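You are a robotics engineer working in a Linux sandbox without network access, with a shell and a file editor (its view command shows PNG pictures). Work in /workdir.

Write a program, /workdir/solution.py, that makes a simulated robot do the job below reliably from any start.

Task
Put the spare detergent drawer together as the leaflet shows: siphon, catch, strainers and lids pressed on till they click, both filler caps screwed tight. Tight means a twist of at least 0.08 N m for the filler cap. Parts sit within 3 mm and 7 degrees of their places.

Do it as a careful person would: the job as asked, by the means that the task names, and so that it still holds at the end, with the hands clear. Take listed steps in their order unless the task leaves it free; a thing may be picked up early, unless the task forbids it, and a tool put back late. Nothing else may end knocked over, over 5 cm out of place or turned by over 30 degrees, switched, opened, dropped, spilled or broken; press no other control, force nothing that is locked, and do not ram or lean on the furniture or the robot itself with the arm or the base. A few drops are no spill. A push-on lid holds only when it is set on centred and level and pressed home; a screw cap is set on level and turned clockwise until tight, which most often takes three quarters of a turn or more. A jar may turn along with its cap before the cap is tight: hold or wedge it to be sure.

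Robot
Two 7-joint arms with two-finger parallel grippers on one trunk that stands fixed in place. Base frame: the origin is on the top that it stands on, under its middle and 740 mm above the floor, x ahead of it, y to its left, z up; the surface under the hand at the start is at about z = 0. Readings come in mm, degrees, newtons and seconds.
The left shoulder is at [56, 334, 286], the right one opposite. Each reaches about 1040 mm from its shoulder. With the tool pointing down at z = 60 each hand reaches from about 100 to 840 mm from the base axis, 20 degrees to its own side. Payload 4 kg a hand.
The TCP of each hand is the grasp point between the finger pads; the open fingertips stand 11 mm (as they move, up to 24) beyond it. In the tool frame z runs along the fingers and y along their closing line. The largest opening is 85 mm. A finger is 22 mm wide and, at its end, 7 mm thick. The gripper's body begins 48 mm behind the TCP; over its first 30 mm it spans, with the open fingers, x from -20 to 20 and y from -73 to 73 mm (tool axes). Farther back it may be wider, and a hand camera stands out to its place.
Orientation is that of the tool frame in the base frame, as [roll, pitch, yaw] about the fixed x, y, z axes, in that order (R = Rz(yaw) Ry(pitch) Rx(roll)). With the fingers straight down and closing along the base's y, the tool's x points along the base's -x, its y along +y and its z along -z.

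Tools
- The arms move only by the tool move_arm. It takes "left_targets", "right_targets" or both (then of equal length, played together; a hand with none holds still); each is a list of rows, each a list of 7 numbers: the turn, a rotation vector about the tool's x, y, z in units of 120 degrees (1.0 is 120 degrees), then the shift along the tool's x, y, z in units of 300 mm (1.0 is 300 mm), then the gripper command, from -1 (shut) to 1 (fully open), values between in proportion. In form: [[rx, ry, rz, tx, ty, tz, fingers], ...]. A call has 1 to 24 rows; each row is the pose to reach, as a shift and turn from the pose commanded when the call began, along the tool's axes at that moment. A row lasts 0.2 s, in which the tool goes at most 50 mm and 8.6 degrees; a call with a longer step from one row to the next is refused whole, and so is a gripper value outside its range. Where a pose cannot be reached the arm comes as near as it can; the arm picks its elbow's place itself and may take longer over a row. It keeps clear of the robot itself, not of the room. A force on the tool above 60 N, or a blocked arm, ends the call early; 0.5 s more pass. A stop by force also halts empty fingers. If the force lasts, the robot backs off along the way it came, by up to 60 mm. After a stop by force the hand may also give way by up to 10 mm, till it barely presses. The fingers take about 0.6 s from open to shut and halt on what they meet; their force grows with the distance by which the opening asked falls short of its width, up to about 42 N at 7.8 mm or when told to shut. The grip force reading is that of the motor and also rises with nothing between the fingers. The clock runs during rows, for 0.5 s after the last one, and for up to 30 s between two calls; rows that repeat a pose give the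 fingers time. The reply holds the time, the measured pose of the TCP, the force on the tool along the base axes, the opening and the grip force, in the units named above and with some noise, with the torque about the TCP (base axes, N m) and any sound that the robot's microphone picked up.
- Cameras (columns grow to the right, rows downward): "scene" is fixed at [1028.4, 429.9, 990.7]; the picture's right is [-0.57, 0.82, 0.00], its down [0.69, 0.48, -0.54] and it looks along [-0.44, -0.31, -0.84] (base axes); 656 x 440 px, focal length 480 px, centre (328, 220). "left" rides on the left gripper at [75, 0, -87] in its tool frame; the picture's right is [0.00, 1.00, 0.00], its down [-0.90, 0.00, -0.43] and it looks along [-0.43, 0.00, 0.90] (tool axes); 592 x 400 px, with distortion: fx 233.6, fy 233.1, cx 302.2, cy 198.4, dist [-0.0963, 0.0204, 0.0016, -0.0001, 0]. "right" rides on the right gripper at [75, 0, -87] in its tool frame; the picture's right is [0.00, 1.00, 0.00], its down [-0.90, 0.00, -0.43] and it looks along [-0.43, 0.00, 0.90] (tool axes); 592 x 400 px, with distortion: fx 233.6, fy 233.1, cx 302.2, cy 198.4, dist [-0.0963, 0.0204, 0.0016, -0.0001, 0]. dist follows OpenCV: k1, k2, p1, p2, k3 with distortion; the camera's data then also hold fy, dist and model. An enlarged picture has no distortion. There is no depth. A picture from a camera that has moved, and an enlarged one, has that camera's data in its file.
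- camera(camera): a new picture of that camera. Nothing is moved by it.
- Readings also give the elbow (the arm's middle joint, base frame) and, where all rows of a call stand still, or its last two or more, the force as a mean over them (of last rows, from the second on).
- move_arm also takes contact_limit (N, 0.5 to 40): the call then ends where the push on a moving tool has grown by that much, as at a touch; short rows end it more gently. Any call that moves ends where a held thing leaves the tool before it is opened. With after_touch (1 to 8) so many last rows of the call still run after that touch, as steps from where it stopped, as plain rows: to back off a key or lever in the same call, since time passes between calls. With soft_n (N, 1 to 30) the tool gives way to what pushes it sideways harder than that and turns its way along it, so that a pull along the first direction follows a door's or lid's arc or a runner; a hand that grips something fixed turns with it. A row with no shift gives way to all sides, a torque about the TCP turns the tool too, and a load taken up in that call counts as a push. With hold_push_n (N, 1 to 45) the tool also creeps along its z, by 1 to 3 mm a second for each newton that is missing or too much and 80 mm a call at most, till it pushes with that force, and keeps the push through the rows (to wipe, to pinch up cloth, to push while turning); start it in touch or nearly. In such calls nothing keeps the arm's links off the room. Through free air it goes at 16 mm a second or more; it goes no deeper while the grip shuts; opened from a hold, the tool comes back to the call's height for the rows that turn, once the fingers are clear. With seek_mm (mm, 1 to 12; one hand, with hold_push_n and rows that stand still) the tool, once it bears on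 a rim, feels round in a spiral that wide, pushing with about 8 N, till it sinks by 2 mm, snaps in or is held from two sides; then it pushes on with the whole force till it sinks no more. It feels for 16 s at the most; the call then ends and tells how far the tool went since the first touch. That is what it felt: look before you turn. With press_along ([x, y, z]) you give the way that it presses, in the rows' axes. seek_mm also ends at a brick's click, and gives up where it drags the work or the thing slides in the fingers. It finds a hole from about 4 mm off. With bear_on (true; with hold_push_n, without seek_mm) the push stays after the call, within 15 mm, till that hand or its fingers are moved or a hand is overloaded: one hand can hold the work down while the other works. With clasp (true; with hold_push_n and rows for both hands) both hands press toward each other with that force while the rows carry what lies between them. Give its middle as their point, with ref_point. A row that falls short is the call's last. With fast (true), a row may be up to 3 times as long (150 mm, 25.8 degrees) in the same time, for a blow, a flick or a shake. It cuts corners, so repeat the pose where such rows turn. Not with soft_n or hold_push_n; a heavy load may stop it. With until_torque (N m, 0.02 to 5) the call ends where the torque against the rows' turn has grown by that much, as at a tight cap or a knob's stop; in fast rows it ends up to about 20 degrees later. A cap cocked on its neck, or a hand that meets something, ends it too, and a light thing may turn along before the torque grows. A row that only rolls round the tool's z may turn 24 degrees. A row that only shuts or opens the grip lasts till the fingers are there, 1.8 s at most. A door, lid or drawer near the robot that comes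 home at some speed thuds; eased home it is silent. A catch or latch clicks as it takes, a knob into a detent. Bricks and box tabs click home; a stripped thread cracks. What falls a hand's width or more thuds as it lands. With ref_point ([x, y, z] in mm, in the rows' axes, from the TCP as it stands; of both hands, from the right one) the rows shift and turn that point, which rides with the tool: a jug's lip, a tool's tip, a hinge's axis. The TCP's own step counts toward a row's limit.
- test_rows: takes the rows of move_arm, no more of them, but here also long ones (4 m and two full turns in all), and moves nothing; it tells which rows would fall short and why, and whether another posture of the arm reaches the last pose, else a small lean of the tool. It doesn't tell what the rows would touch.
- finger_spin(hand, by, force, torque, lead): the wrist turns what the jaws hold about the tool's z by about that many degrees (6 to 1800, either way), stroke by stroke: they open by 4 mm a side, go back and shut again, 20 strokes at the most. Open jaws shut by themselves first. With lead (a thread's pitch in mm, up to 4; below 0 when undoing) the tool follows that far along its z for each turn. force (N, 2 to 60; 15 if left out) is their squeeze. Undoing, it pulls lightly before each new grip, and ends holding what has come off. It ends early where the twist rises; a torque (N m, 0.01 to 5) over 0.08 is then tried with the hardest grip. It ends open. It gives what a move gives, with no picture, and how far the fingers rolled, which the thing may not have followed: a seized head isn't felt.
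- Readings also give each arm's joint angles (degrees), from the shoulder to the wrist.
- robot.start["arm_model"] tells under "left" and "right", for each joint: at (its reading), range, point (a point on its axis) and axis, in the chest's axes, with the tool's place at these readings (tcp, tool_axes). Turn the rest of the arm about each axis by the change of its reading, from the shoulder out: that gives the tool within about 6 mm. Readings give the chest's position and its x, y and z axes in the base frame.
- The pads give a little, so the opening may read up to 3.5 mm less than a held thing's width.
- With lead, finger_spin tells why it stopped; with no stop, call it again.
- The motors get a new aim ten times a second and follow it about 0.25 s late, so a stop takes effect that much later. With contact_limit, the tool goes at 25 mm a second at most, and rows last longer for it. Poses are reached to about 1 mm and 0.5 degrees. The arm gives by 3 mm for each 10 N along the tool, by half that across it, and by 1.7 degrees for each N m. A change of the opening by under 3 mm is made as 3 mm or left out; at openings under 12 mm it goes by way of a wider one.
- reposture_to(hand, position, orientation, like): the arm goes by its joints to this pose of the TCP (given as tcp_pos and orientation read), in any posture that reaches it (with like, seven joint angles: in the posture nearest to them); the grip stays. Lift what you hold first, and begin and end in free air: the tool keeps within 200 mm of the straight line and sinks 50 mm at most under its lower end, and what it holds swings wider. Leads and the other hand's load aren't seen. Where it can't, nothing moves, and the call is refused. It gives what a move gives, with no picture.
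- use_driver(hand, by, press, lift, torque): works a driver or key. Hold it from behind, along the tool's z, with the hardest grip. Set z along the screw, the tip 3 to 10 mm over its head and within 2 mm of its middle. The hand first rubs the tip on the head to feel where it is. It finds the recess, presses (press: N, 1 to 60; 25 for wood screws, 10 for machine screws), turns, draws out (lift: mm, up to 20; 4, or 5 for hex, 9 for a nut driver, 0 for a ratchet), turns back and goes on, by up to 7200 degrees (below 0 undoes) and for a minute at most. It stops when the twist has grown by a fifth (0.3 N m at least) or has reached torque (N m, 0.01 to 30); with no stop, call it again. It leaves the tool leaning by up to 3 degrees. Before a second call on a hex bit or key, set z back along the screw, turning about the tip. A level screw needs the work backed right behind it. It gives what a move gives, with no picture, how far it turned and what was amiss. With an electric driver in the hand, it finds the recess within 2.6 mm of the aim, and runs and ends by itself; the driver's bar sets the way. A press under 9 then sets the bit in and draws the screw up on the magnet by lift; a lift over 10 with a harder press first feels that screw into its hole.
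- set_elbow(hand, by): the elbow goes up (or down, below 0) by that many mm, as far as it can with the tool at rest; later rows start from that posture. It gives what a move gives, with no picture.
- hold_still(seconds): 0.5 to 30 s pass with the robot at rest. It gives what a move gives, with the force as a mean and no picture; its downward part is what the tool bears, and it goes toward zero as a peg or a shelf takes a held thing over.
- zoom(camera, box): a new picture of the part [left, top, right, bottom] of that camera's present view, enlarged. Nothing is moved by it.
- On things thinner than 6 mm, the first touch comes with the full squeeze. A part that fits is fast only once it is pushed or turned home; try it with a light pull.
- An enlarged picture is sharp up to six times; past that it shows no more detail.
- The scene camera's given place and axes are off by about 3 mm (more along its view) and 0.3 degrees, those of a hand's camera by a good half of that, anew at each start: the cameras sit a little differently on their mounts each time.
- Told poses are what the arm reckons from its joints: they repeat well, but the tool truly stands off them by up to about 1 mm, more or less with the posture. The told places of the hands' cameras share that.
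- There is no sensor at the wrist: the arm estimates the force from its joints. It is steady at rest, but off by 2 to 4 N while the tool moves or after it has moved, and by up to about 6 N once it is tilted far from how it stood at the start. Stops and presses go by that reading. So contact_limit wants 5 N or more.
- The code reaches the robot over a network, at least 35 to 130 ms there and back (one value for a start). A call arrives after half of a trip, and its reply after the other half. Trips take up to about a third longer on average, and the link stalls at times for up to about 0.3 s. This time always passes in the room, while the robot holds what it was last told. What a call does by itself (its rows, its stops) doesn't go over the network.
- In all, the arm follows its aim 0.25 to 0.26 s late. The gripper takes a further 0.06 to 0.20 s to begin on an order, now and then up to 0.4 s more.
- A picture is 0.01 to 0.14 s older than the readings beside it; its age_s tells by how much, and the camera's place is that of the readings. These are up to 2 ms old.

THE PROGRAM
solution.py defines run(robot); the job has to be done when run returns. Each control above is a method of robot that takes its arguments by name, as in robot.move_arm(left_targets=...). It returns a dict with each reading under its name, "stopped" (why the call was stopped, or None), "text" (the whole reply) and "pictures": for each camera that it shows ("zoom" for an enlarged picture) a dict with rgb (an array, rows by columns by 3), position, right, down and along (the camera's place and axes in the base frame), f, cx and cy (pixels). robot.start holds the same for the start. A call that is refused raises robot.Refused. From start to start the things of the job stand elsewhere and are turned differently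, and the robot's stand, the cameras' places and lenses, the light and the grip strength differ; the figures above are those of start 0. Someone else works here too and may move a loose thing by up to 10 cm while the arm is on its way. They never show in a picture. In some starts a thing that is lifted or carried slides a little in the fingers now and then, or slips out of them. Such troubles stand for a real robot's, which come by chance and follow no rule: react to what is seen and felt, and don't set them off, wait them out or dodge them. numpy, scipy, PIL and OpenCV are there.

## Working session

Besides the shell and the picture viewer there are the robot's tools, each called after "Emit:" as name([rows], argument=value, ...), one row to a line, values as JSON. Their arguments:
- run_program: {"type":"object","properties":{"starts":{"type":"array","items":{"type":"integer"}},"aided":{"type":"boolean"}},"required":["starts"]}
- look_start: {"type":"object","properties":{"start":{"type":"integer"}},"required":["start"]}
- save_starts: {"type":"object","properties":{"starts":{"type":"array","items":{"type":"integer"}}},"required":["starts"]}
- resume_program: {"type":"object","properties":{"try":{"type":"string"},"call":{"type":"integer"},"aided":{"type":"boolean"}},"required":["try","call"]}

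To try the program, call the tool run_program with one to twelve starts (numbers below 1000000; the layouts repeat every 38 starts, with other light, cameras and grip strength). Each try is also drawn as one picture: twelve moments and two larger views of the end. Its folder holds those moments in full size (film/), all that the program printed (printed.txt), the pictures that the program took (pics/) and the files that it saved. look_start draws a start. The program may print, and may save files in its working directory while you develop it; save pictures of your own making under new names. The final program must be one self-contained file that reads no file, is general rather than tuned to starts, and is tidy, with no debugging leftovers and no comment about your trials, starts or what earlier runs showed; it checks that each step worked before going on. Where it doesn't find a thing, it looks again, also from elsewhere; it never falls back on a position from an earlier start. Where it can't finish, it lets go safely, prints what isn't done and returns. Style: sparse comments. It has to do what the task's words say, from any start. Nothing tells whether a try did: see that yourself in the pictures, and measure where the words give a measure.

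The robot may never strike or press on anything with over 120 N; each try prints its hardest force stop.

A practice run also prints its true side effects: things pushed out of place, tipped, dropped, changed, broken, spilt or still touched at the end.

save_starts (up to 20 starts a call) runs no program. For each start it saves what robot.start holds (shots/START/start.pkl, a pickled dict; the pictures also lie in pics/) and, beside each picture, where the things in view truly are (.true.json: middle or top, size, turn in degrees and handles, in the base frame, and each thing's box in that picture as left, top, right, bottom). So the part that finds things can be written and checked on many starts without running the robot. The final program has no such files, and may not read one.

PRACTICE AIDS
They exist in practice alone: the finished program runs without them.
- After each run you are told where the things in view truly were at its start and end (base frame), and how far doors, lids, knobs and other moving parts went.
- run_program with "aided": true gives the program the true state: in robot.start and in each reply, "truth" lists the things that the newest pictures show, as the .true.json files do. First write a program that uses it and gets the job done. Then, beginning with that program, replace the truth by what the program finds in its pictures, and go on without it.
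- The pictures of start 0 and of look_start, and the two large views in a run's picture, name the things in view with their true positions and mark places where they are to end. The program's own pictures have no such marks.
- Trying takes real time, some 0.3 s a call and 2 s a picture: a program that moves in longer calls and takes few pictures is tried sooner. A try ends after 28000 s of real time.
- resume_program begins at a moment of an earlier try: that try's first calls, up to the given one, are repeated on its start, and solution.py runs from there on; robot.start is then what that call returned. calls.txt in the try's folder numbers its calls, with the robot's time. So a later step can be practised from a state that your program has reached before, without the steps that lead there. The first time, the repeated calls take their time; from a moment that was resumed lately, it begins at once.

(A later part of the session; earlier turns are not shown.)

Emit:
run_program(starts=[3,7,11,15,19,23,27,31], aided=true)

```text
start 3: the program ran to its end; ended at 1299 s after 1058 calls; force stops 0; side effects: none; picture: runs/054_start3/film.png
truly, at the start (base frame, mm): detergent drawer tray middle [299.0, 71.0, 23.0], turned -91.0 degrees; powder flap middle [273.0, 439.0, 32.0], turned -28.0 degrees; drawer front middle [443.0, -126.0, 37.0], turned -91.0 degrees; detergent tank middle [325.0, 245.0, 30.0], turned -114.0 degrees; softener tank middle [356.0, -163.0, 30.0], turned 17.0 degrees; siphon cap middle [224.0, -89.0, 11.0], turned -156.0 degrees; release catch middle [493.0, 320.0, 9.0], turned -21.0 degrees; strainer middle [288.0, 365.0, 9.0], turned -110.0 degrees; detergent tank lid middle [128.0, 144.0, 11.0], turned 167.0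 degrees; filler cap middle [485.0, 220.0, 8.0], turned -94.0 degrees; softener tank lid middle [382.0, -373.0, 11.0], turned 166.0 degrees; filler cap middle [231.0, -216.0, 8.0], turned -36.0 degrees; leaflet middle [650.0, 45.0, 133.0], turned -90.0 degrees; catch block middle [428.0, 380.0, 9.0], turned -90.0 degrees; dish brush middle [648.0, 580.0, 20.0], turned -82.0 degrees
truly, at the end (base frame, mm): detergent drawer tray middle [305.0, 71.0, 23.0], turned -97.0 degrees; powder flap middle [303.0, 71.0, 36.0], turned -97.0 degrees; drawer front middle [191.0, 85.0, 38.0], turned -97.0 degrees; detergent tank middle [319.0, 126.0, 34.0], turned -97.0 degrees; softener tank middle [281.0, 17.0, 34.0], turned 83.0 degrees; siphon cap middle [377.0, 5.0, 36.0], turned 53.0 degrees; release catch middle [401.0, 59.0, 45.0], turned -97.0 degrees; strainer middle [319.0, 126.0, 32.0], turned 172.0 degrees; detergent tank lid middle [319.0, 126.0, 69.0], turned 83.0 degrees; filler cap middle [319.0, 126.0, 78.0], turned 128.0 degrees; softener tank lid middle [281.0, 17.0, 69.0], turned -97.0 degrees; filler cap middle [281.0, 17.0, 78.0], turned -163.0 degrees; catch block middle [428.0, 380.0, 9.0], turned -90.0 degrees; leaflet middle [650.0, 45.0, 133.0], turned -90.0 degrees; dish brush middle [648.0, 580.0, 20.0], turned -82.0 degrees
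++++++o+++++++

start 7: the program ran to its end; ended at 1664 s after 1313 calls; force stops 0; side effects: none; picture: runs/054_start7/film.png
truly, at the start (base frame, mm): detergent drawer tray middle [339.0, -47.0, 23.0], turned -99.0 degrees; powder flap middle [168.0, 341.0, 32.0], turned -155.0 degrees; drawer front middle [386.0, -360.0, 37.0], turned 179.0 degrees; detergent tank middle [286.0, 115.0, 30.0], turned -86.0 degrees; softener tank middle [410.0, -487.0, 30.0], turned -101.0 degrees; siphon cap middle [419.0, -277.0, 11.0], turned 81.0 degrees; release catch middle [402.0, 395.0, 9.0], turned -175.0 degrees; strainer middle [427.0, 186.0, 9.0], turned -171.0 degrees; detergent tank lid middle [65.0, 117.0, 11.0], turned -92.0 degrees; filler cap middle [271.0, 208.0, 8.0], turned 86.0 degrees; strainer middle [205.0, -203.0, 9.0], turned -142.0 degrees; softener tank lid middle [142.0, -447.0, 11.0], turned -64.0 degrees; filler cap middle [351.0, -187.0, 8.0], turned 164.0 degrees; catch block middle [378.0, 280.0, 9.0], turned -90.0 degrees; dish brush middle [598.0, 480.0, 20.0], turned -82.0 degrees; leaflet middle [588.0, -23.0, 133.0], turned -92.0 degrees
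truly, at the end (base frame, mm): detergent drawer tray middle [338.0, -47.0, 23.0], turned -100.0 degrees; powder flap middle [320.0, 425.0, 9.0], turned 125.0 degrees; drawer front middle [386.0, -360.0, 37.0], turned 179.0 degrees; detergent tank middle [355.0, 7.0, 34.0], turned -100.0 degrees; softener tank middle [312.0, -99.0, 34.0], turned -99.0 degrees; siphon cap middle [408.0, -116.0, 36.0], turned 170.0 degrees; release catch middle [434.0, -63.0, 45.0], turned 80.0 degrees; strainer middle [355.0, 7.0, 32.0], turned -85.0 degrees; detergent tank lid middle [355.0, 7.0, 69.0], turned -100.0 degrees; filler cap middle [355.0, 7.0, 78.0], turned -89.0 degrees; softener tank lid middle [312.0, -99.0, 69.0], turned -100.0 degrees; filler cap middle [373.0, -62.0, 12.0], turned 168.0 degrees; leaflet middle [588.0, -23.0, 133.0], turned -92.0 degrees; catch block middle [378.0, 280.0, 9.0], turned -90.0 degrees
F+++++o+++++oF

start 11: the program ran to its end; ended at 2261 s after 1782 calls; force stops 0; side effects: none; picture: runs/054_start11/film.png
truly, at the start (base frame, mm): detergent drawer tray middle [263.0, -230.0, 23.0], turned -87.0 degrees; powder flap middle [369.0, -13.0, 32.0], turned 79.0 degrees; drawer front middle [425.0, -350.0, 37.0], turned -100.0 degrees; detergent tank middle [222.0, -76.0, 30.0], turned -94.0 degrees; softener tank middle [249.0, -445.0, 30.0], turned -101.0 degrees; siphon cap middle [516.0, -558.0, 11.0], turned 116.0 degrees; release catch middle [46.0, 84.0, 9.0], turned 139.0 degrees; strainer middle [424.0, -37.0, 9.0], turned -47.0 degrees; detergent tank lid middle [211.0, 65.0, 11.0], turned 74.0 degrees; filler cap middle [460.0, 40.0, 8.0], turned 5.0 degrees; strainer middle [320.0, -366.0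, 9.0], turned -55.0 degrees; softener tank lid middle [19.0, -495.0, 11.0], turned 150.0 degrees; filler cap middle [122.0, -630.0, 8.0], turned 109.0 degrees; leaflet middle [592.0, -213.0, 133.0], turned -94.0 degrees; catch block middle [378.0, 80.0, 9.0], turned -90.0 degrees; dish brush middle [598.0, 280.0, 20.0], turned -82.0 degrees
truly, at the end (base frame, mm): detergent drawer tray middle [228.0, -232.0, 23.0], turned 118.0 degrees; powder flap middle [312.0, 199.0, 9.0], turned 83.0 degrees; drawer front middle [425.0, -350.0, 37.0], turned -100.0 degrees; detergent tank middle [247.0, -285.0, 34.0], turned -62.0 degrees; softener tank middle [218.0, -174.0, 34.0], turned -62.0 degrees; siphon cap middle [131.0, -220.0, 36.0], turned -152.0 degrees; release catch middle [142.0, -278.0, 45.0], turned -62.0 degrees; strainer middle [247.0, -285.0, 32.0], turned 103.0 degrees; detergent tank lid middle [247.0, -285.0, 69.0], turned 118.0 degrees; filler cap middle [247.0, -285.0, 78.0], turned -177.0 degrees; softener tank lid middle [218.0, -174.0, 69.0], turned -62.0 degrees; filler cap middle [166.0, -265.0, 12.0], turned -1.0 degrees; leaflet middle [592.0, -213.0, 133.0], turned -94.0 degrees
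F+++++o+o++++++oF

start 15: the program ran to its end; ended at 1629 s after 1309 calls; force stops 0; side effects: none; picture: runs/054_start15/film.png
truly, at the start (base frame, mm): detergent drawer tray middle [284.0, 306.0, 23.0], turned -101.0 degrees; powder flap middle [442.0, 492.0, 32.0], turned -68.0 degrees; drawer front middle [459.0, 178.0, 37.0], turned 101.0 degrees; detergent tank middle [305.0, 453.0, 30.0], turned -89.0 degrees; softener tank middle [239.0, 99.0, 30.0], turned 166.0 degrees; siphon cap middle [78.0, 93.0, 11.0], turned 175.0 degrees; release catch middle [522.0, 569.0, 9.0], turned -126.0 degrees; strainer middle [326.0, 612.0, 9.0], turned 171.0 degrees; detergent tank lid middle [63.0, 541.0, 11.0], turned -151.0 degrees; filler cap middle [240.0, 688.0, 8.0], turned -169.0 degrees; strainer middle [99.0, 217.0, 9.0], turned 62.0 degrees; softener tank lid middle [486.0, -34.0, 11.0], turned -127.0 degrees; filler cap middle [359.0, 77.0, 8.0], turned 69.0 degrees; catch block middle [428.0, 630.0, 9.0], turned -90.0 degrees; dish brush middle [648.0, 830.0, 20.0], turned -82.0 degrees; leaflet middle [623.0, 292.0, 133.0], turned -89.0 degrees
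truly, at the end (base frame, mm): detergent drawer tray middle [288.0, 313.0, 23.0], turned -104.0 degrees; powder flap middle [286.0, 313.0, 36.0], turned -104.0 degrees; drawer front middle [459.0, 178.0, 37.0], turned 101.0 degrees; detergent tank middle [310.0, 365.0, 34.0], turned -104.0 degrees; softener tank middle [257.0, 262.0, 34.0], turned 76.0 degrees; siphon cap middle [352.0, 239.0, 36.0], turned 90.0 degrees; release catch middle [383.0, 289.0, 45.0], turned -104.0 degrees; strainer middle [310.0, 365.0, 32.0], turned -51.0 degrees; detergent tank lid middle [310.0, 365.0, 69.0], turned 76.0 degrees; filler cap middle [310.0, 365.0, 78.0], turned -61.0 degrees; softener tank lid middle [257.0, 262.0, 69.0], turned -104.0 degrees; filler cap middle [259.0, 328.0, 12.0], turned -79.0 degrees; leaflet middle [623.0, 292.0, 133.0], turned -89.0 degrees; catch block middle [428.0, 630.0, 9.0], turned -90.0 degrees; plastic cup middle [648.0, -320.0, 50.0], turned -90.0 degrees
++o++++o++++++o+F

start 19: the program ran to its end; ended at 1246 s after 996 calls; force stops 0; side effects: none; picture: runs/054_start19/film.png
truly, at the start (base frame, mm): detergent drawer tray middle [283.0, -342.0, 23.0], turned -90.0 degrees; powder flap middle [281.0, 60.0, 32.0], turned -60.0 degrees; drawer front middle [373.0, -540.0, 37.0], turned -90.0 degrees; detergent tank middle [131.0, -191.0, 30.0], turned 94.0 degrees; softener tank middle [28.0, -470.0, 30.0], turned 48.0 degrees; siphon cap middle [295.0, -552.0, 11.0], turned 32.0 degrees; release catch middle [48.0, -77.0, 9.0], turned -132.0 degrees; strainer middle [423.0, -139.0, 9.0], turned -36.0 degrees; detergent tank lid middle [260.0, -91.0, 11.0], turned 89.0 degrees; filler cap middle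 [438.0, 13.0, 8.0], turned 176.0 degrees; strainer middle [257.0, -741.0, 9.0], turned 32.0 degrees; softener tank lid middle [166.0, -607.0, 11.0], turned 96.0 degrees; filler cap middle [434.0, -557.0, 8.0], turned -143.0 degrees; leaflet middle [598.0, -401.0, 133.0], turned -90.0 degrees; catch block middle [378.0, -20.0, 9.0], turned -90.0 degrees; dish brush middle [598.0, 180.0, 20.0], turned -82.0 degrees
truly, at the end (base frame, mm): detergent drawer tray middle [324.0, -351.0, 23.0], turned -92.0 degrees; powder flap middle [322.0, -351.0, 36.0], turned 89.0 degrees; drawer front middle [209.0, -347.0, 38.0], turned -92.0 degrees; detergent tank middle [333.0, -295.0, 34.0], turned 88.0 degrees; softener tank middle [304.0, -406.0, 34.0], turned 88.0 degrees; siphon cap middle [402.0, -409.0, 36.0], turned -106.0 degrees; strainer middle [333.0, -295.0, 32.0], turned 10.0 degrees; detergent tank lid middle [333.0, -295.0, 69.0], turned 88.0 degrees; filler cap middle [333.0, -295.0, 78.0], turned -66.0 degrees; softener tank lid middle [304.0, -406.0, 69.0], turned 88.0 degrees; filler cap middle [304.0, -406.0, 78.0], turned 49.0 degrees; catch block middle [378.0, -20.0, 9.0], turned -90.0 degrees; leaflet middle [598.0, -401.0, 133.0], turned -90.0 degrees
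+++++o++++++++

start 23: the program ran to its end; ended at 2578 s after 1965 calls; force stops 0; side effects: none; picture: runs/054_start23/film.png
truly, at the start (base frame, mm): detergent drawer tray middle [339.0, 96.0, 23.0], turned -86.0 degrees; powder flap middle [308.0, 469.0, 32.0], turned 105.0 degrees; drawer front middle [426.0, -153.0, 37.0], turned -92.0 degrees; detergent tank middle [294.0, 267.0, 30.0], turned -88.0 degrees; softener tank middle [313.0, -38.0, 30.0], turned -92.0 degrees; siphon cap middle [130.0, 106.0, 11.0], turned -136.0 degrees; release catch middle [361.0, 539.0, 9.0], turned 103.0 degrees; strainer middle [501.0, 151.0, 9.0], turned -92.0 degrees; detergent tank lid middle [365.0, 353.0, 11.0], turned -93.0 degrees; filler cap middle [439.0, 254.0, 8.0], turned -130.0 degrees; strainer middle [151.0, -83.0, 9.0], turned 173.0 degrees; softener tank lid middle [232.0, -230.0, 11.0], turned 164.0 degrees; filler cap middle [328.0, -129.0, 8.0], turned -131.0 degrees; catch block middle [428.0, 430.0, 9.0], turned -90.0 degrees; leaflet middle [644.0, 20.0, 133.0], turned -95.0 degrees; dish brush middle [648.0, 630.0, 20.0], turned -82.0 degrees
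truly, at the end (base frame, mm): detergent drawer tray middle [143.0, 102.0, 23.0], turned -57.0 degrees; powder flap middle [323.0, 192.0, 9.0], turned 22.0 degrees; drawer front middle [426.0, -153.0, 37.0], turned -92.0 degrees; detergent tank middle [476.0, 72.0, 25.0], turned -65.0 degrees; softener tank middle [260.0, 320.0, 30.0], turned -120.0 degrees; siphon cap middle [240.0, 99.0, 36.0], turned 123.0 degrees; release catch middle [224.0, 156.0, 45.0], turned 123.0 degrees; strainer middle [478.0, 73.0, 25.0], turned 110.0 degrees; detergent tank lid middle [443.0, 60.0, 25.0], turned 106.0 degrees; filler cap middle [240.0, -113.0, 8.0], turned -41.0 degrees; softener tank lid middle [260.0, 320.0, 65.0], turned -120.0 degrees; filler cap middle [328.0, -129.0, 8.0], turned -131.0 degrees; leaflet middle [644.0, 20.0, 133.0], turned -95.0 degrees; catch block middle [428.0, 430.0, 9.0], turned -90.0 degrees
+++++o+++++oFF

start 27: the program ran to its end; ended at 1112 s after 930 calls; force stops 0; side effects: none; picture: runs/054_start27/film.png
truly, at the start (base frame, mm): detergent drawer tray middle [325.0, 100.0, 23.0], turned -90.0 degrees; drawer front middle [423.0, -90.0, 37.0], turned -90.0 degrees; detergent tank middle [126.0, 112.0, 30.0], turned -24.0 degrees; softener tank middle [230.0, -41.0, 30.0], turned -96.0 degrees; siphon cap middle [493.0, -230.0, 11.0], turned 113.0 degrees; release catch middle [253.0, 276.0, 9.0], turned -66.0 degrees; strainer middle [209.0, 483.0, 9.0], turned -162.0 degrees; detergent tank lid middle [395.0, 273.0, 11.0], turned -94.0 degrees; filler cap middle [376.0, 553.0, 8.0], turned 88.0 degrees; strainer middle [72.0, -104.0, 9.0], turned 32.0 degrees; softener tank lid middle [303.0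, -176.0, 11.0], turned -95.0 degrees; filler cap middle [278.0, -282.0, 8.0], turned -157.0 degrees; leaflet middle [628.0, 99.0, 133.0], turned -87.0 degrees; catch block middle [428.0, 430.0, 9.0], turned -90.0 degrees; dish brush middle [648.0, 630.0, 20.0], turned -82.0 degrees
truly, at the end (base frame, mm): detergent drawer tray middle [334.0, 93.0, 23.0], turned -93.0 degrees; powder flap middle [332.0, 93.0, 36.0], turned 88.0 degrees; drawer front middle [219.0, 99.0, 38.0], turned -93.0 degrees; detergent tank middle [345.0, 150.0, 34.0], turned -93.0 degrees; softener tank middle [314.0, 38.0, 34.0], turned -93.0 degrees; siphon cap middle [412.0, 33.0, 36.0], turned 177.0 degrees; release catch middle [431.0, 88.0, 45.0], turned 87.0 degrees; strainer middle [345.0, 150.0, 32.0], turned -92.0 degrees; detergent tank lid middle [345.0, 150.0, 69.0], turned -93.0 degrees; filler cap middle [345.0, 150.0, 84.0], turned -3.0 degrees; softener tank lid middle [314.0, 38.0, 69.0], turned -93.0 degrees; filler cap middle [314.0, 38.0, 78.0], turned 35.0 degrees; leaflet middle [628.0, 99.0, 133.0], turned -87.0 degrees; catch block middle [428.0, 430.0, 9.0], turned -90.0 degrees
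++++++o++++F++

start 31: the program ran to its end; ended at 4555 s after 4200 calls; force stops 0; side effects: none; picture: runs/054_start31/film.png
truly, at the start (base frame, mm): detergent drawer tray middle [309.0, -77.0, 23.0], turned -92.0 degrees; drawer front middle [473.0, -158.0, 37.0], turned 92.0 degrees; detergent tank middle [460.0, 94.0, 30.0], turned -180.0 degrees; softener tank middle [212.0, -236.0, 30.0], turned 97.0 degrees; siphon cap middle [100.0, -227.0, 11.0], turned 114.0 degrees; release catch middle [315.0, 102.0, 9.0], turned 30.0 degrees; strainer middle [219.0, 45.0, 9.0], turned -178.0 degrees; detergent tank lid middle [169.0, 222.0, 11.0], turned 103.0 degrees; filler cap middle [414.0, 287.0, 8.0], turned 8.0 degrees; strainer middle [360.0, -223.0, 9.0], turned -99.0 degrees; softener tank lid middle [402.0, -511.0, 11.0], turned 58.0 degrees; filler cap middle [309.0, -310.0, 8.0], turned -16.0 degrees; catch block middle [428.0, 230.0, 9.0], turned -90.0 degrees; leaflet middle [645.0, -150.0, 133.0], turned -91.0 degrees; dish brush middle [648.0, 430.0, 20.0], turned -82.0 degrees
truly, at the end (base frame, mm): detergent drawer tray middle [273.0, -75.0, 23.0], turned -91.0 degrees; powder flap middle [271.0, -75.0, 36.0], turned 88.0 degrees; drawer front middle [482.0, -161.0, 20.0], turned 74.0 degrees; detergent tank middle [283.0, -19.0, 34.0], turned 88.0 degrees; softener tank middle [254.0, -131.0, 34.0], turned 89.0 degrees; siphon cap middle [352.0, -134.0, 36.0], turned -7.0 degrees; release catch middle [370.0, -78.0, 45.0], turned -91.0 degrees; strainer middle [283.0, -19.0, 32.0], turned 178.0 degrees; detergent tank lid middle [283.0, -19.0, 69.0], turned 88.0 degrees; filler cap middle [283.0, -19.0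, 78.0], turned 98.0 degrees; strainer middle [459.0, 39.0, 9.0], turned -120.0 degrees; softener tank lid middle [254.0, -131.0, 69.0], turned 89.0 degrees; filler cap middle [230.0, -76.0, 12.0], turned -95.0 degrees; leaflet middle [645.0, -150.0, 133.0], turned -91.0 degrees; catch block middle [428.0, 230.0, 9.0], turned -90.0 degrees
+o++++++o+++o+o+F+++o+F
```

```bash
cd /workdir; cat > sum <<'E'
#!/bin/bash
for r in runs/$1_*; do echo "== $r"; grep "DROP\|FAIL\|get_out\|put_aside\| pour" $r/log.txt | sed 's/  */ /g; s/ from .*//; s/ of the [a-z]* [a-z]*//g' | cut -c1-150 | awk '{k=$0; sub(/^ *[0-9.]+ (#[0-9]+ )?/,"",k); sub(/cost.*/,"",k); if(k!=p) printf "%s; ",$0; p=k}'; echo; done
E
cat > ex <<'E'
#!/bin/bash
./ep $1 $2 $3 ${5:-140} | sed 's/  */ /g; s/ of the [a-z]* [a-z]*//g' | grep -v "recover\| search$" | awk '/scan (left|right)$/{n++; next} {if(n) print "   (" n " empty scans)"; n=0; print}' | head -${4:-40}; echo
E
chmod +x sum ex; ./sum 054
```

```text
== runs/054_start11
 60.9 DROP powder flap;  243.1 #261 get_out powder flap tray;  243.1 #261 pour tray cost 30 left;  508.8 FAIL powder flap the right hand has no free way TRUE ([312.0, 199.0, 9.0], 95, [-5.0, 22.0]);  830.8 DROP strainer; 1033.3 #888 get_out strainer detergent tank; 1033.3 #888 pour detergent tank cost 19 left; 1219.8 #1073 get_out strainer tray; 1219.8 #1073 put_aside detergent tank; 1268.3 #1088 put_aside softener tank; 1295.5 #1103 pour tray cost 20 right; 1899.2 DROP filler cap; 1991.1 #1624 get_out filler cap tray; 1991.1 #1624 put_aside detergent tank; 2259.8 FAIL detergent tank the detergent tank is no longer where it was TRUE ([247.0, -285.0, 34.0], 0, [4.0, 64.0]); 
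== runs/054_start15
 178.6 DROP siphon cap;  188.4 #193 get_out siphon cap tray;  188.4 #193 put_aside powder flap;  233.2 #209 pour tray cost 19 left;  549.9 DROP strainer;  753.7 #703 get_out strainer softener tank;  753.7 #703 pour softener tank cost 18 left; 1219.0 DROP filler cap; 1260.5 #1104 get_out filler cap tray; 1260.5 #1104 put_aside powder flap; 1301.3 #1121 put_aside detergent tank; 1628.0 FAIL detergent tank the detergent tank is no longer where it was TRUE ([310.0, 365.0, 34.0], 0, [4.0, 64.0]); 
== runs/054_start19
 211.4 DROP siphon cap;  397.1 DROP strainer;  495.4 #512 get_out strainer detergent tank;  495.4 #512 pour detergent tank cost 19 right;  899.5 DROP filler cap; 
== runs/054_start23
 56.3 DROP powder flap;  75.9 #122 get_out powder flap tray;  75.9 #122 pour tray cost 19 left;  540.1 DROP strainer;  785.2 #752 get_out strainer detergent tank;  785.2 #752 pour detergent tank cost 18 right; 1163.1 DROP filler cap; 1173.6 #1091 get_out filler cap tray; 1173.6 #1091 put_aside powder flap; 1212.1 #1106 put_aside detergent tank; 1320.8 #1162 put_aside softener tank; 1492.8 #1250 pour tray cost 20 right; 1818.0 FAIL powder flap the left hand did not arrive: stopped in row 3 (left hand): the force on the tool changed by as much as was asked; the command; 2565.4 FAIL detergent tank the detergent tank does not get to its place TRUE ([476.0, 72.0, 25.0], 90, [0.0, 50.0]); 
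== runs/054_start27
 62.6 DROP powder flap;  555.0 DROP strainer;  590.2 #559 get_out strainer softener tank;  590.2 #559 pour softener tank cost 18 right;  881.8 DROP filler cap;  955.2 FAIL filler cap the left hand has no free way TRUE ([336.0, 154.0, 84.0], 0, [76.0, 92.0]); 
== runs/054_start3
 57.8 DROP powder flap;  589.6 DROP strainer;  650.3 #594 get_out strainer softener tank;  650.3 #594 pour softener tank cost 19 right; 1119.7 DROP filler cap; 
== runs/054_start31
 122.9 DROP release catch;  128.4 #131 get_out release catch tray;  128.4 #131 put_aside powder flap;  173.1 #146 pour tray cost 19 left;  775.4 DROP strainer; 1002.1 #806 get_out strainer tray; 1002.1 #806 put_aside powder flap; 1042.2 #821 put_aside detergent tank; 1088.2 #844 put_aside softener tank; 1127.7 #860 pour tray cost 19 right; 1633.6 #1367 get_out strainer softener tank; 1633.6 #1367 pour softener tank cost 19 left; 1934.9 #1662 get_out strainer detergent tank; 1934.9 #1662 pour detergent tank cost 18 right; 3921.1 FAIL strainer time TRUE None; 4144.9 DROP filler cap; 4225.9 #3994 get_out filler cap tray; 4225.9 #3994 put_aside powder flap; 4270.1 #4010 put_aside detergent tank; 4553.4 FAIL detergent tank the detergent tank is no longer where it was TRUE ([283.0, -19.0, 34.0], 0, [4.0, 64.0]); 
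== runs/054_start7
 129.6 FAIL powder flap the left hand has no free way TRUE ([167.0, 342.0, 133.0], 1, [101.0, 165.0]);  520.5 DROP strainer;  683.7 #588 get_out strainer softener tank;  683.7 #588 pour softener tank cost 19 right; 1135.7 DROP filler cap; 1386.1 #1151 get_out filler cap tray; 1386.1 #1151 put_aside detergent tank; 1662.5 FAIL detergent tank the detergent tank is no longer where it was TRUE ([355.0, 7.0, 34.0], 0, [4.0, 64.0]); 
```

```bash
cd /workdir && ./ex 054_start7 40 131 40; ./ex 054_start27 881 956 30; ./ex 054_start11 243 510 45
```

```text
 43.5 scan right detergent l:+0.38 d=[ 1.2 -1.3 -0. ] a=0
 43.5 #73 take powder flap cost 7 left
 55.3 scan left powder flap:+0.76 d=[ 0.5 3.1 -0. ] a=0
 60.4 fit5 low s=0.78 w=0.78 d=[0.6 0.6 0. ]
 67.7 TROUBLE the left hand has no free way
 69.2 #88 insert powder flap
 70.9 TROUBLE the left hand has no free way
 72.4 #90 set_down powder flap cost 17 left
 76.4 TROUBLE the left hand has no free way
 77.8 #92 set_down powder flap cost 19 left
 81.6 TROUBLE the left hand has no free way
 83.2 #94 set_down powder flap cost 20 left
 86.9 TROUBLE the left hand has no free way
 88.3 #96 set_down powder flap cost 20 left
 92.1 TROUBLE the left hand has no free way
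 93.6 #98 set_down powder flap cost 20 left
 97.8 TROUBLE the left hand has no free way
 99.2 #100 set_down powder flap cost 21 left
 103.0 TROUBLE the left hand has no free way
 104.4 #102 set_down powder flap cost 23 left
 108.2 TROUBLE the left hand has no free way
 109.6 #104 set_down powder flap cost 26 left
 113.6 TROUBLE the left hand has no free way
 115.0 #106 set_down powder flap cost 28 left
 118.9 TROUBLE the left hand has no free way
 120.5 #108 set_down powder flap cost 29 left
 124.3 TROUBLE the left hand has no free way
 125.7 #110 set_down powder flap cost 30 left
 129.6 TROUBLE the left hand has no free way
 129.6 FAIL powder flap the left hand has no free way TRUE ([167.0, 342.0, 133.0], 1, [101.0, 165.0])
 129.6 #111 withdraw
 129.6 #111 set_down powder flap cost 28 left

 881.8 DROP filler cap from [336.1 152. 106.3] by [-17. -45. 10.3]
 884.2 TROUBLE the filler cap has slipped from the left hand
 886.8 scan left filler cap :0.58
 886.8 LIES filler cap o [393.5 141.8 118.7] tilt 114 TRUE ([336.0, 154.0, 84.0], 0, [76.0, 92.0])
 886.8 #801 take filler cap cost 17 left
 898.2 TROUBLE the left hand has no free way
 898.2 LIES filler cap o [393.5 141.8 118.7] tilt 114 TRUE ([336.0, 154.0, 84.0], 0, [76.0, 92.0])
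 898.2 #804 take filler cap cost 18 right
 905.3 TROUBLE the right hand has no free way
 905.3 LIES filler cap o [393.5 141.8 118.7] tilt 114 TRUE ([336.0, 154.0, 84.0], 0, [76.0, 92.0])
 905.3 #807 take filler cap cost 19 left
 910.2 TROUBLE the left hand has no free way
 910.2 LIES filler cap o [393.5 141.8 118.7] tilt 114 TRUE ([336.0, 154.0, 84.0], 0, [76.0, 92.0])
 910.2 #810 take filler cap cost 22 right
 916.5 TROUBLE the right hand has no free way
 916.5 LIES filler cap o [393.5 141.8 118.7] tilt 114 TRUE ([336.0, 154.0, 84.0], 0, [76.0, 92.0])
 916.5 #813 take filler cap cost 20 right
 921.7 TROUBLE the right hand has no free way
 921.7 LIES filler cap o [393.5 141.8 118.7] tilt 114 TRUE ([336.0, 154.0, 84.0], 0, [76.0, 92.0])
 921.7 #816 take filler cap cost 20 left
 925.2 TROUBLE the left hand has no free way
 925.2 LIES filler cap o [393.5 141.8 118.7] tilt 114 TRUE ([336.0, 154.0, 84.0], 0, [76.0, 92.0])
 925.2 #819 take filler cap cost 20 right
 928.8 TROUBLE the right hand has no free way
 928.8 LIES filler cap o [393.5 141.8 118.7] tilt 114 TRUE ([336.0, 154.0, 84.0], 0, [76.0, 92.0])
 928.8 #822 take filler cap cost 19 right
 932.4 TROUBLE the right hand has no free way
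 932.4 LIES filler cap o [393.5 141.8 118.7] tilt 114 TRUE ([336.0, 154.0, 84.0], 0, [76.0, 92.0])
 932.4 #825 take filler cap cost 23 right
 935.9 TROUBLE the right hand has no free way

   (1 empty scans)
 243.1 TROUBLE not found: powder flap
 243.1 #261 get_out powder flap tray
 243.1 #261 pour tray cost 30 left
 243.1 #261 take tray cost 30 left
 259.9 fit8 low s=0.51 w=0.14 d=[ 0.2 0.3 -0.1]
 264.5 #272 pour tray cost 18 left
 276.6 #273 reposture_to {'heard': 'thud'}
 306.2 scan right powder flap:0.44
 306.2 #288 set_down tray cost 23 left
 320.8 TROUBLE the left hand has no free way
 323.6 #293 set_down tray cost 32 left
 330.1 TROUBLE the left hand has no free way
 333.0 #297 set_down tray cost 42 left
 339.4 TROUBLE the left hand has no free way
 342.2 #301 set_down tray cost 51 left
 348.6 TROUBLE the left hand has no free way
 351.4 #305 set_down tray cost 60 left
 357.7 TROUBLE the left hand has no free way
 360.6 #309 set_down tray cost 69 left
 367.3 TROUBLE the left hand has no free way
 370.4 #313 set_down tray cost 78 left
 377.1 TROUBLE the left hand has no free way
 380.1 #317 set_down tray cost 87 left
 386.9 TROUBLE the left hand has no free way
 389.9 #321 set_down tray cost 96 left
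 396.8 TROUBLE the left hand has no free way
 399.9 #325 set_down tray cost 106 left
 406.6 TROUBLE the left hand has no free way
 409.7 #329 set_down tray cost 115 left
 416.5 TROUBLE the left hand has no free way
 419.5 #333 set_down tray cost 124 left
 426.0 TROUBLE the left hand has no free way
 429.0 #337 set_down tray cost 133 left
 435.5 TROUBLE the left hand has no free way
 438.4 LIES powder flap [312.3 199.9 8.6] tilt 95 TRUE ([312.0, 199.0, 9.0], 95, [-5.0, 22.0])
 438.4 #341 take powder flap cost 23 left
 441.8 TROUBLE the left hand has no free way
 443.1 LIES powder flap [312.3 199.9 8.6] tilt 95 TRUE ([312.0, 199.0, 9.0], 95, [-5.0, 22.0])
 443.1 #345 take powder flap cost 25 right
 448.2 TROUBLE the right hand has no free way
 449.6 LIES powder flap [312.3 199.9 8.6] tilt 95 TRUE ([312.0, 199.0, 9.0], 95, [-5.0, 22.0])
 449.6 #347 take powder flap cost 23 right
 454.6 TROUBLE the right hand has no free way
 455.9 LIES powder flap [312.3 199.9 8.6] tilt 95 TRUE ([312.0, 199.0, 9.0], 95, [-5.0, 22.0])
```

```bash
cd /workdir && export OPENBLAS_NUM_THREADS=1; cat > /tmp/t2.py <<'E'
exec(open('/workdir/dev/replay.py').read())
class Stop(Exception): pass
def probe(R,s,part=0):
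    job=state(f'/workdir/runs/{R}/state{s:04d}.pkl'); room=job.room
    def route(hand,goal):
        fixed=room.obstacles()+room.other_arm(hand,15); ends=np.array([hand.q,goal]); b=hand.body(ends)
        print(R,s,hand.name,'q',hand.q,'goal',goal,'T',hand.T[:3,3],'\n  gaps obst',b.gap(room.obstacles()),'other',b.gap(room.other_arm(hand,15)),'wall',room.wall_gap(b),'low',lowest(b),'other q',hand.other.q,hand.other.T[:3,3])
        w=Room.route(room,hand,goal); print('  way',None if w is None else len(w)); raise Stop
    room.route=route; job.make_way=lambda *a:print('make_way',a[0].name)
    return job
for R,s in (('054_start7',86),('054_start7',88),('054_start7',90)):
    fs=sorted(glob.glob(f'/workdir/runs/{R}/state*.pkl')); s=max(int(f[-8:-4]) for f in fs if int(f[-8:-4])<=s)
    job=probe(R,s); p=job.parts[0]
    try: job.toward_seat(p,Planner(job.room,p))
    except (Stop,AttributeError) as e: print(repr(e))
job=probe('054_start11',293); p=job.tray
try: job.set_down(p,Planner(job.room,p).next_leg(True))
except Stop: pass
job=probe('054_start27',804); p=job.parts[9]
try: job.toward_seat(p,Planner(job.room,p))
except Stop: pass
E
python3 /tmp/t2.py; awk '$1>=55 && $1<=72' runs/054_start7/log.txt | cut -c1-150
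```

```text
#73 take powder flap cost 7 left
054_start7 73 left q [-35.7  13.  -26.2  74.9  -1.8  95.4 144.6] goal [-16.9  12.8   0.1 132.8  -4.1  64.2  -4.6] T [437.7 396.8 409.4] 
  gaps obst [15.4 15.4] other [20. 20.] wall [ 40.9 159.8] low [367.6 152.7] other q [ 55.9  47.9 -36.8  39.5   5.7 111.6 168. ] [180.  174.9 335.5]
  way 1
Stop()
#88 insert powder flap
make_way right
054_start7 88 left q [-30.4  -4.8   1.5 115.8  -3.1  65.2  -4.4] goal [65.6 47.4  0.1 67.9 16.9 89.9 29.7] T [305.7 463.4 284.1] 
  gaps obst [15.4 15.4] other [ 20.  -77.4] wall [ 84.8 275. ] low [202.3  96. ] other q [ 55.8  47.9 -36.8  39.6   5.7 111.5 168. ] [179.6 174.8 335.1]
  way None
Stop()
#90 set_down powder flap cost 16 left
make_way right
054_start7 90 left q [-25.3 -14.8   2.1 109.   -2.5  68.8  -4.8] goal [ 53.5  27.8   0.1 107.2 -25.3  67.  -38.8] T [329.8 454.3 374.1] 
  gaps obst [15.3 15.4] other [ 20.  -69.8] wall [ 94.8 316.8] low [295.7  96. ] other q [ 55.8  47.9 -36.8  39.6   5.7 111.5 168. ] [179.6 174.8 335.1]
  way None
Stop()
#293 set_down tray cost 20 left
054_start11 293 left q [  54.7    6.8   20.9   70.9   11.4   89.5 -151.5] goal [ 44.6  61.1   0.   64.3 -57.2  84.1 -52.4] T [442.5 134.1 479.4] 
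  gaps obst [15.4 15.4] other [20. 20.] wall [ 38.3 139.3] low [294.8  96. ] other q [   1.1  -18.5    0.1   94.3   -1.7   54.5 -134.9] [ 467.1 -314.3  562.1]
  way 1
#804 take filler cap of the detergent lid cost 17 right
make_way left
054_start27 804 right q [  18.7   -0.9    0.1   57.6   -0.1   85.7 -148.3] goal [  52.    40.9   -0.    79.6   -4.8   55.  -139.3] T [ 481.3 -186.   633.6] 
  gaps obst [15.4 -1.8] other [ 20.  -76.6] wall [136.8 231.4] low [371.1 110.4] other q [  30.1   19.3   -0.1   94.2    1.2   82.2 -112.8] [360.1 161.6 260. ]
  way None
  55.3    scan left powder flap:+0.76 d=[ 0.5  3.1 -0. ] a=0
  60.4    fit5 low s=0.78 w=0.78 d=[0.6 0.6 0. ]
  65.5   fit6 check_load powder flap s=0.65 n=0.63 d=[-0.2 -0.9 -0. ] r=[-0.7 -0.5 0.1]
  65.5   fit7 check_load powder flap s=0.67 n=0.67 d=[-1.5 -1.3 -0.3] r=[-0.8 -1.6 0.1]
  65.5 #86 make_way right
  65.5 #86 make_way left
  67.7 #87 make_way right
  67.7   TROUBLE the left hand has no free way
  67.7 #87 recover powder flap
  69.2 #88 insert powder flap
  69.2 #88 make_way right
  69.2 #88 make_way left
  70.9 #89 make_way right
  70.9   TROUBLE the left hand has no free way
  70.9 #89 recover powder flap
```

```bash
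cd /workdir && export OPENBLAS_NUM_THREADS=1; cat > /tmp/t3.py <<'E'
exec(open('/workdir/dev/replay.py').read())
class Stop(Exception): pass
def probe(R,s,k):
    job=state(f'/workdir/runs/{R}/state{s:04d}.pkl'); room=job.room
    def mw(hand,avoid):
        fixed=room.obstacles()+room.other_arm(hand,15); b=hand.body(hand.q)
        print(R,s,hand.name,'q',hand.q,hand.T[:3,3],'gaps obst',b.gap(room.obstacles()),'other',b.gap(room.other_arm(hand,15)),'wall',room.wall_gap(b),'low',lowest(b))
        Q=room.refuges(hand,avoid); print(len(Q))
        for q in Q[:14]:
            t0=time.process_time(); w=room.route(hand,q); print('  ',q.round(),hand.arm.forward(q)[2][0,:3,3].round(),'gap',room.gap(hand,q,fixed),hand.body(q).gap(avoid,120.),None if w is None else len(w),'%.1fs'%(time.process_time()-t0))
        raise Stop
    job.make_way=mw; p=job.parts[k]
    try: job.toward_seat(p,Planner(job.room,p))
    except Stop: pass
probe('054_start7',88,0); probe('054_start27',804,9)
E
python3 /tmp/t3.py; grep -v "fit" runs/054_start7/log.txt | head -24 | cut -c1-120;  awk '$1>=306 && $1<=331' runs/054_start11/log.txt | cut -c1-150
```

```text
#88 insert powder flap
054_start7 88 right q [ 55.8  47.9 -36.8  39.6   5.7 111.5 168. ] [179.6 174.8 335.1] gaps obst [15.4] other [20.] wall [276.2] low [304.8]
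0
#804 take filler cap of the detergent lid cost 17 right
054_start27 804 left q [  30.1   19.3   -0.1   94.2    1.2   82.2 -112.8] [360.1 161.6 260. ] gaps obst [15.4] other [20.] wall [243.9] low [231.6]
948
   [   9.    1.   -0.   70.    1.   68. -113.] [563. 258. 578.] gap [15.4] [120.] 1 0.0s
   [   5.    3.   -0.   73.    1.   67. -113.] [573. 292. 536.] gap [15.4] [120.] 1 0.0s
   [   4.   -4.   -0.   72.    1.   90. -113.] [439. 307. 539.] gap [15.4] [120.] 1 0.0s
   [   3.   19.   -0.   77.    0.   58. -113.] [642. 295. 371.] gap [15.4] [120.] 1 0.0s
   [   3.   13.   -0.   76.    0.   73. -113.] [561. 307. 411.] gap [15.4] [120.] 1 0.0s
   [   3.    0.   -0.   82.    0.   59. -113.] [566. 307. 503.] gap [15.4] [120.] 1 0.0s
   [   2.    2.   -0.   71.    0.   93. -113.] [447. 313. 501.] gap [15.4] [120.] 1 0.0s
   [   2.   17.   -0.   66.    0.   65. -113.] [658. 309. 457.] gap [15.4] [120.] 1 0.0s
   [   5.   -9.   -0.   67.    0.   78. -113.] [476. 297. 643.] gap [15.4] [120.] 1 0.0s
   [   1.   15.   -0.   84.    1.   83. -113.] [468. 326. 337.] gap [15.4] [120.] 1 0.0s
   [   1.    6.   -0.   83.    1.   61. -113.] [572. 321. 445.] gap [15.4] [120.] 1 0.0s
   [   1.    8.   -0.   84.    0.   72. -113.] [519. 318. 399.] gap [15.4] [119.6] 1 0.0s
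   [   1.   -7.   -0.   95.    1.   91. -113.] [333. 327. 405.] gap [15.4] [120.] 1 0.0s
   [   1.   11.   -0.   76.    0.   76. -113.] [543. 325. 415.] gap [15.4] [120.] 1 0.0s
   0.0 #0 survey
   4.8 #11 search
   4.8    scan left block:0.95 release cat:0.66 siphon cap:0.78 detergent t:0.81 strainer of:0.72 filler cap :0.53 fille
   4.8    scan right powder flap:0.60 softener ta:0.78 strainer of:0.48 softener li:0.61 drawer fron:+0.47 d=[  1.9 -17.
   4.8 #63 search
   4.8 #63 make_way right
  36.5    scan left detergent l:0.25
  36.5 #68 make_way left
  43.5    scan right detergent l:+0.38 d=[ 1.2 -1.3 -0. ] a=0
  43.5 #73 take powder flap cost 7 left
  55.3    scan left powder flap:+0.76 d=[ 0.5  3.1 -0. ] a=0
  65.5 #86 make_way right
  65.5 #86 make_way left
  67.7 #87 make_way right
  67.7   TROUBLE the left hand has no free way
  67.7 #87 recover powder flap
  69.2 #88 insert powder flap
  69.2 #88 make_way right
  69.2 #88 make_way left
  70.9 #89 make_way right
  70.9   TROUBLE the left hand has no free way
  70.9 #89 recover powder flap
  72.4 #90 set_down powder flap cost 17 left
  72.4 #90 make_way right
 306.2    scan right powder flap:0.44
 306.2 #288 set_down tray cost 23 left
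 306.2 #288 make_way right
 312.8 #289 make_way left
 318.3 #291 make_way right
 320.8   TROUBLE the left hand has no free way
 320.8 #292 recover tray
 323.6 #293 set_down tray cost 32 left
 323.6 #293 make_way right
 326.3 #294 make_way left
 328.9 #295 make_way right
 330.1   TROUBLE the left hand has no free way
 330.1 #296 recover tray
```

```bash
cd /workdir && export OPENBLAS_NUM_THREADS=1; ./ex 054_start31 775 1003 12 110; ./ex 054_start31 1127 2700 70 120; python3 - <<'E'
import pickle
T=pickle.load(open('/workdir/runs/054_start31/truth.pkl','rb')); last=None
for n in sorted(T):
    for t in T[n]:
        if t['name']=='strainer' and n>600:
            c=tuple(t['centre'])
            if c not in (last or set()): print(n,c,t['tilt']); last=(last or set())|{c}
E
```

```text
 775.4 DROP strainer from [ 292.1 -132.2 121.5] by [23.6 54.8 36.4]
 777.0 #536 move_arm {'heard': 'thud'}
 778.1 TROUBLE the strainer has slipped from the right hand
   (2 empty scans)
 811.6 scan right strainer of:0.20
 829.8 scan right strainer of:0.22
 845.2 scan right strainer of:0.23
   (2 empty scans)
 886.8 scan left strainer of:0.31
 900.1 scan left strainer of:LOST
   (3 empty scans)
 962.2 scan right strainer of:0.20

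1127.7 #860 pour tray cost 19 right
1127.7 #860 take tray cost 19 right
1144.3 fit132 low s=0.73 w=0.68 d=[ 0.3 1. -0.1]
1149.4 #871 pour tray cost 15 right
1184.7 scan left strainer of:0.32
   (1 empty scans)
1213.6 scan left strainer of:0.45
1213.6 #924 set_down tray cost 14 right
1244.5 #932 take powder flap cost 2 left
1252.2 scan left powder flap:+0.76 d=[ 0.3 0.9 -0. ] a=0
1257.0 fit135 low s=0.75 w=0.75 d=[ 0.1 0.2 -0. ]
1263.0 #945 insert powder flap
1279.0 #962 take detergent tank cost 4 left
1283.2 scan left detergent t:+0.91 d=[-0.8 1.9 -0. ] a=0
1289.2 fit147 low s=0.97 w=0.97 d=[ 0.4 -0. -0.1]
1294.9 #977 insert detergent tank
1311.5 #994 take softener tank cost 3 left
1315.3 scan left softener ta:+0.81 d=[1.1 1. 0. ] a=0
1320.7 fit155 low s=0.84 w=0.84 d=[ 0.3 0.2 -0.1]
1326.2 #1007 insert softener tank
1342.3 #1024 work_free strainer
1349.2 scan left strainer of:+0.37 d=[ 0.1 -0. 0. ] a=0
1370.8 scan left strainer of:LOST
1385.3 scan left strainer of:0.75
1385.3 LIES strainer of [301.3 -20.7 35.9] tilt 3 TRUE ([300.0, -21.0, 32.0], 0, [8.0, 56.0])
1385.3 #1083 take strainer cost 14 left
1400.6 scan left strainer of:LOST
1409.6 scan left strainer of:0.24
1427.2 scan right strainer of:0.27
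1441.3 scan right strainer of:0.30
   (2 empty scans)
1489.5 scan right strainer of:0.31
1505.4 scan right strainer of:LOST
   (4 empty scans)
1576.9 scan right strainer of:0.29
1590.5 scan left strainer of:LOST
   (3 empty scans)
1633.6 TROUBLE not found: strainer
1633.6 #1367 get_out strainer softener tank
1633.6 #1367 pour softener tank cost 19 left
1633.6 #1367 take softener tank cost 19 left
1659.7 fit166 low s=0.82 w=0.04 d=[-0.1 1.8 -0.1]
1665.7 #1378 pour softener tank cost 15 left
1696.5 #1390 insert softener tank
1699.9 REFUSED reposture_to it found no way there; nothing moved
1699.9 TROUBLE reposture_to was refused: it found no way there; nothing moved
   (1 empty scans)
1745.0 scan left strainer of:0.31
   (1 empty scans)
1772.5 scan left strainer of:0.27
   (2 empty scans)
1814.3 scan left strainer of:0.21
   (9 empty scans)
1934.9 TROUBLE not found: strainer
1934.9 #1662 get_out strainer detergent tank
1934.9 #1662 pour detergent tank cost 18 right
1934.9 #1662 take detergent tank cost 18 right
1960.9 fit178 low s=0.87 w=0.40 d=[ 0.4 -1.8 0.3]
1966.2 #1672 pour detergent tank cost 15 right
1994.0 #1685 insert detergent tank
1996.6 REFUSED reposture_to it found no way there; nothing moved
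1996.6 TROUBLE reposture_to was refused: it found no way there; nothing moved
   (1 empty scans)
2046.3 scan right strainer of:0.29
   (1 empty scans)
2078.0 scan right strainer of:0.28
   (10 empty scans)
2229.9 scan right strainer of:0.24
2240.3 scan right strainer of:+0.06 d=[-2.3 -5.1 14.5] a=4
2240.3 LIES strainer of [ 189.6 -133. 72.9] tilt 173 TRUE None

601 (321.0, -21.0, 32.0) 0
601 (232.0, -76.0, 13.0) 90
831 (322.0, -22.0, 128.0) 0
850 (119.0, -79.0, 28.0) 0
855 (232.0, -75.0, 13.0) 90
871 (235.0, -75.0, 113.0) 89
886 (445.0, -106.0, 9.0) 90
977 (120.0, -80.0, 129.0) 0
979 (312.0, -19.0, 126.0) 0
984 (312.0, -20.0, 83.0) 0
992 (313.0, -20.0, 32.0) 0
1022 (313.0, -19.0, 32.0) 0
1050 (300.0, -21.0, 32.0) 0
1050 (436.0, -101.0, 9.0) 90
1378 (301.0, -20.0, 32.0) 0
1407 (301.0, -19.0, 32.0) 0
1672 (300.0, -19.0, 129.0) 0
1689 (300.0, -17.0, 126.0) 0
1694 (300.0, -19.0, 83.0) 1
1695 (300.0, -19.0, 84.0) 1
1702 (300.0, -18.0, 32.0) 0
3354 (277.0, -22.0, 32.0) 0
3354 (437.0, -101.0, 9.0) 89
3675 (435.0, -103.0, 9.0) 89
3706 (433.0, -115.0, 9.0) 90
3753 (433.0, -114.0, 110.0) 90
3763 (459.0, 39.0, 9.0) 90
3794 (278.0, -21.0, 32.0) 0
3858 (282.0, -19.0, 32.0) 0
3861 (281.0, -19.0, 32.0) 0
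3877 (282.0, -20.0, 32.0) 0
4116 (283.0, -19.0, 32.0) 0
```

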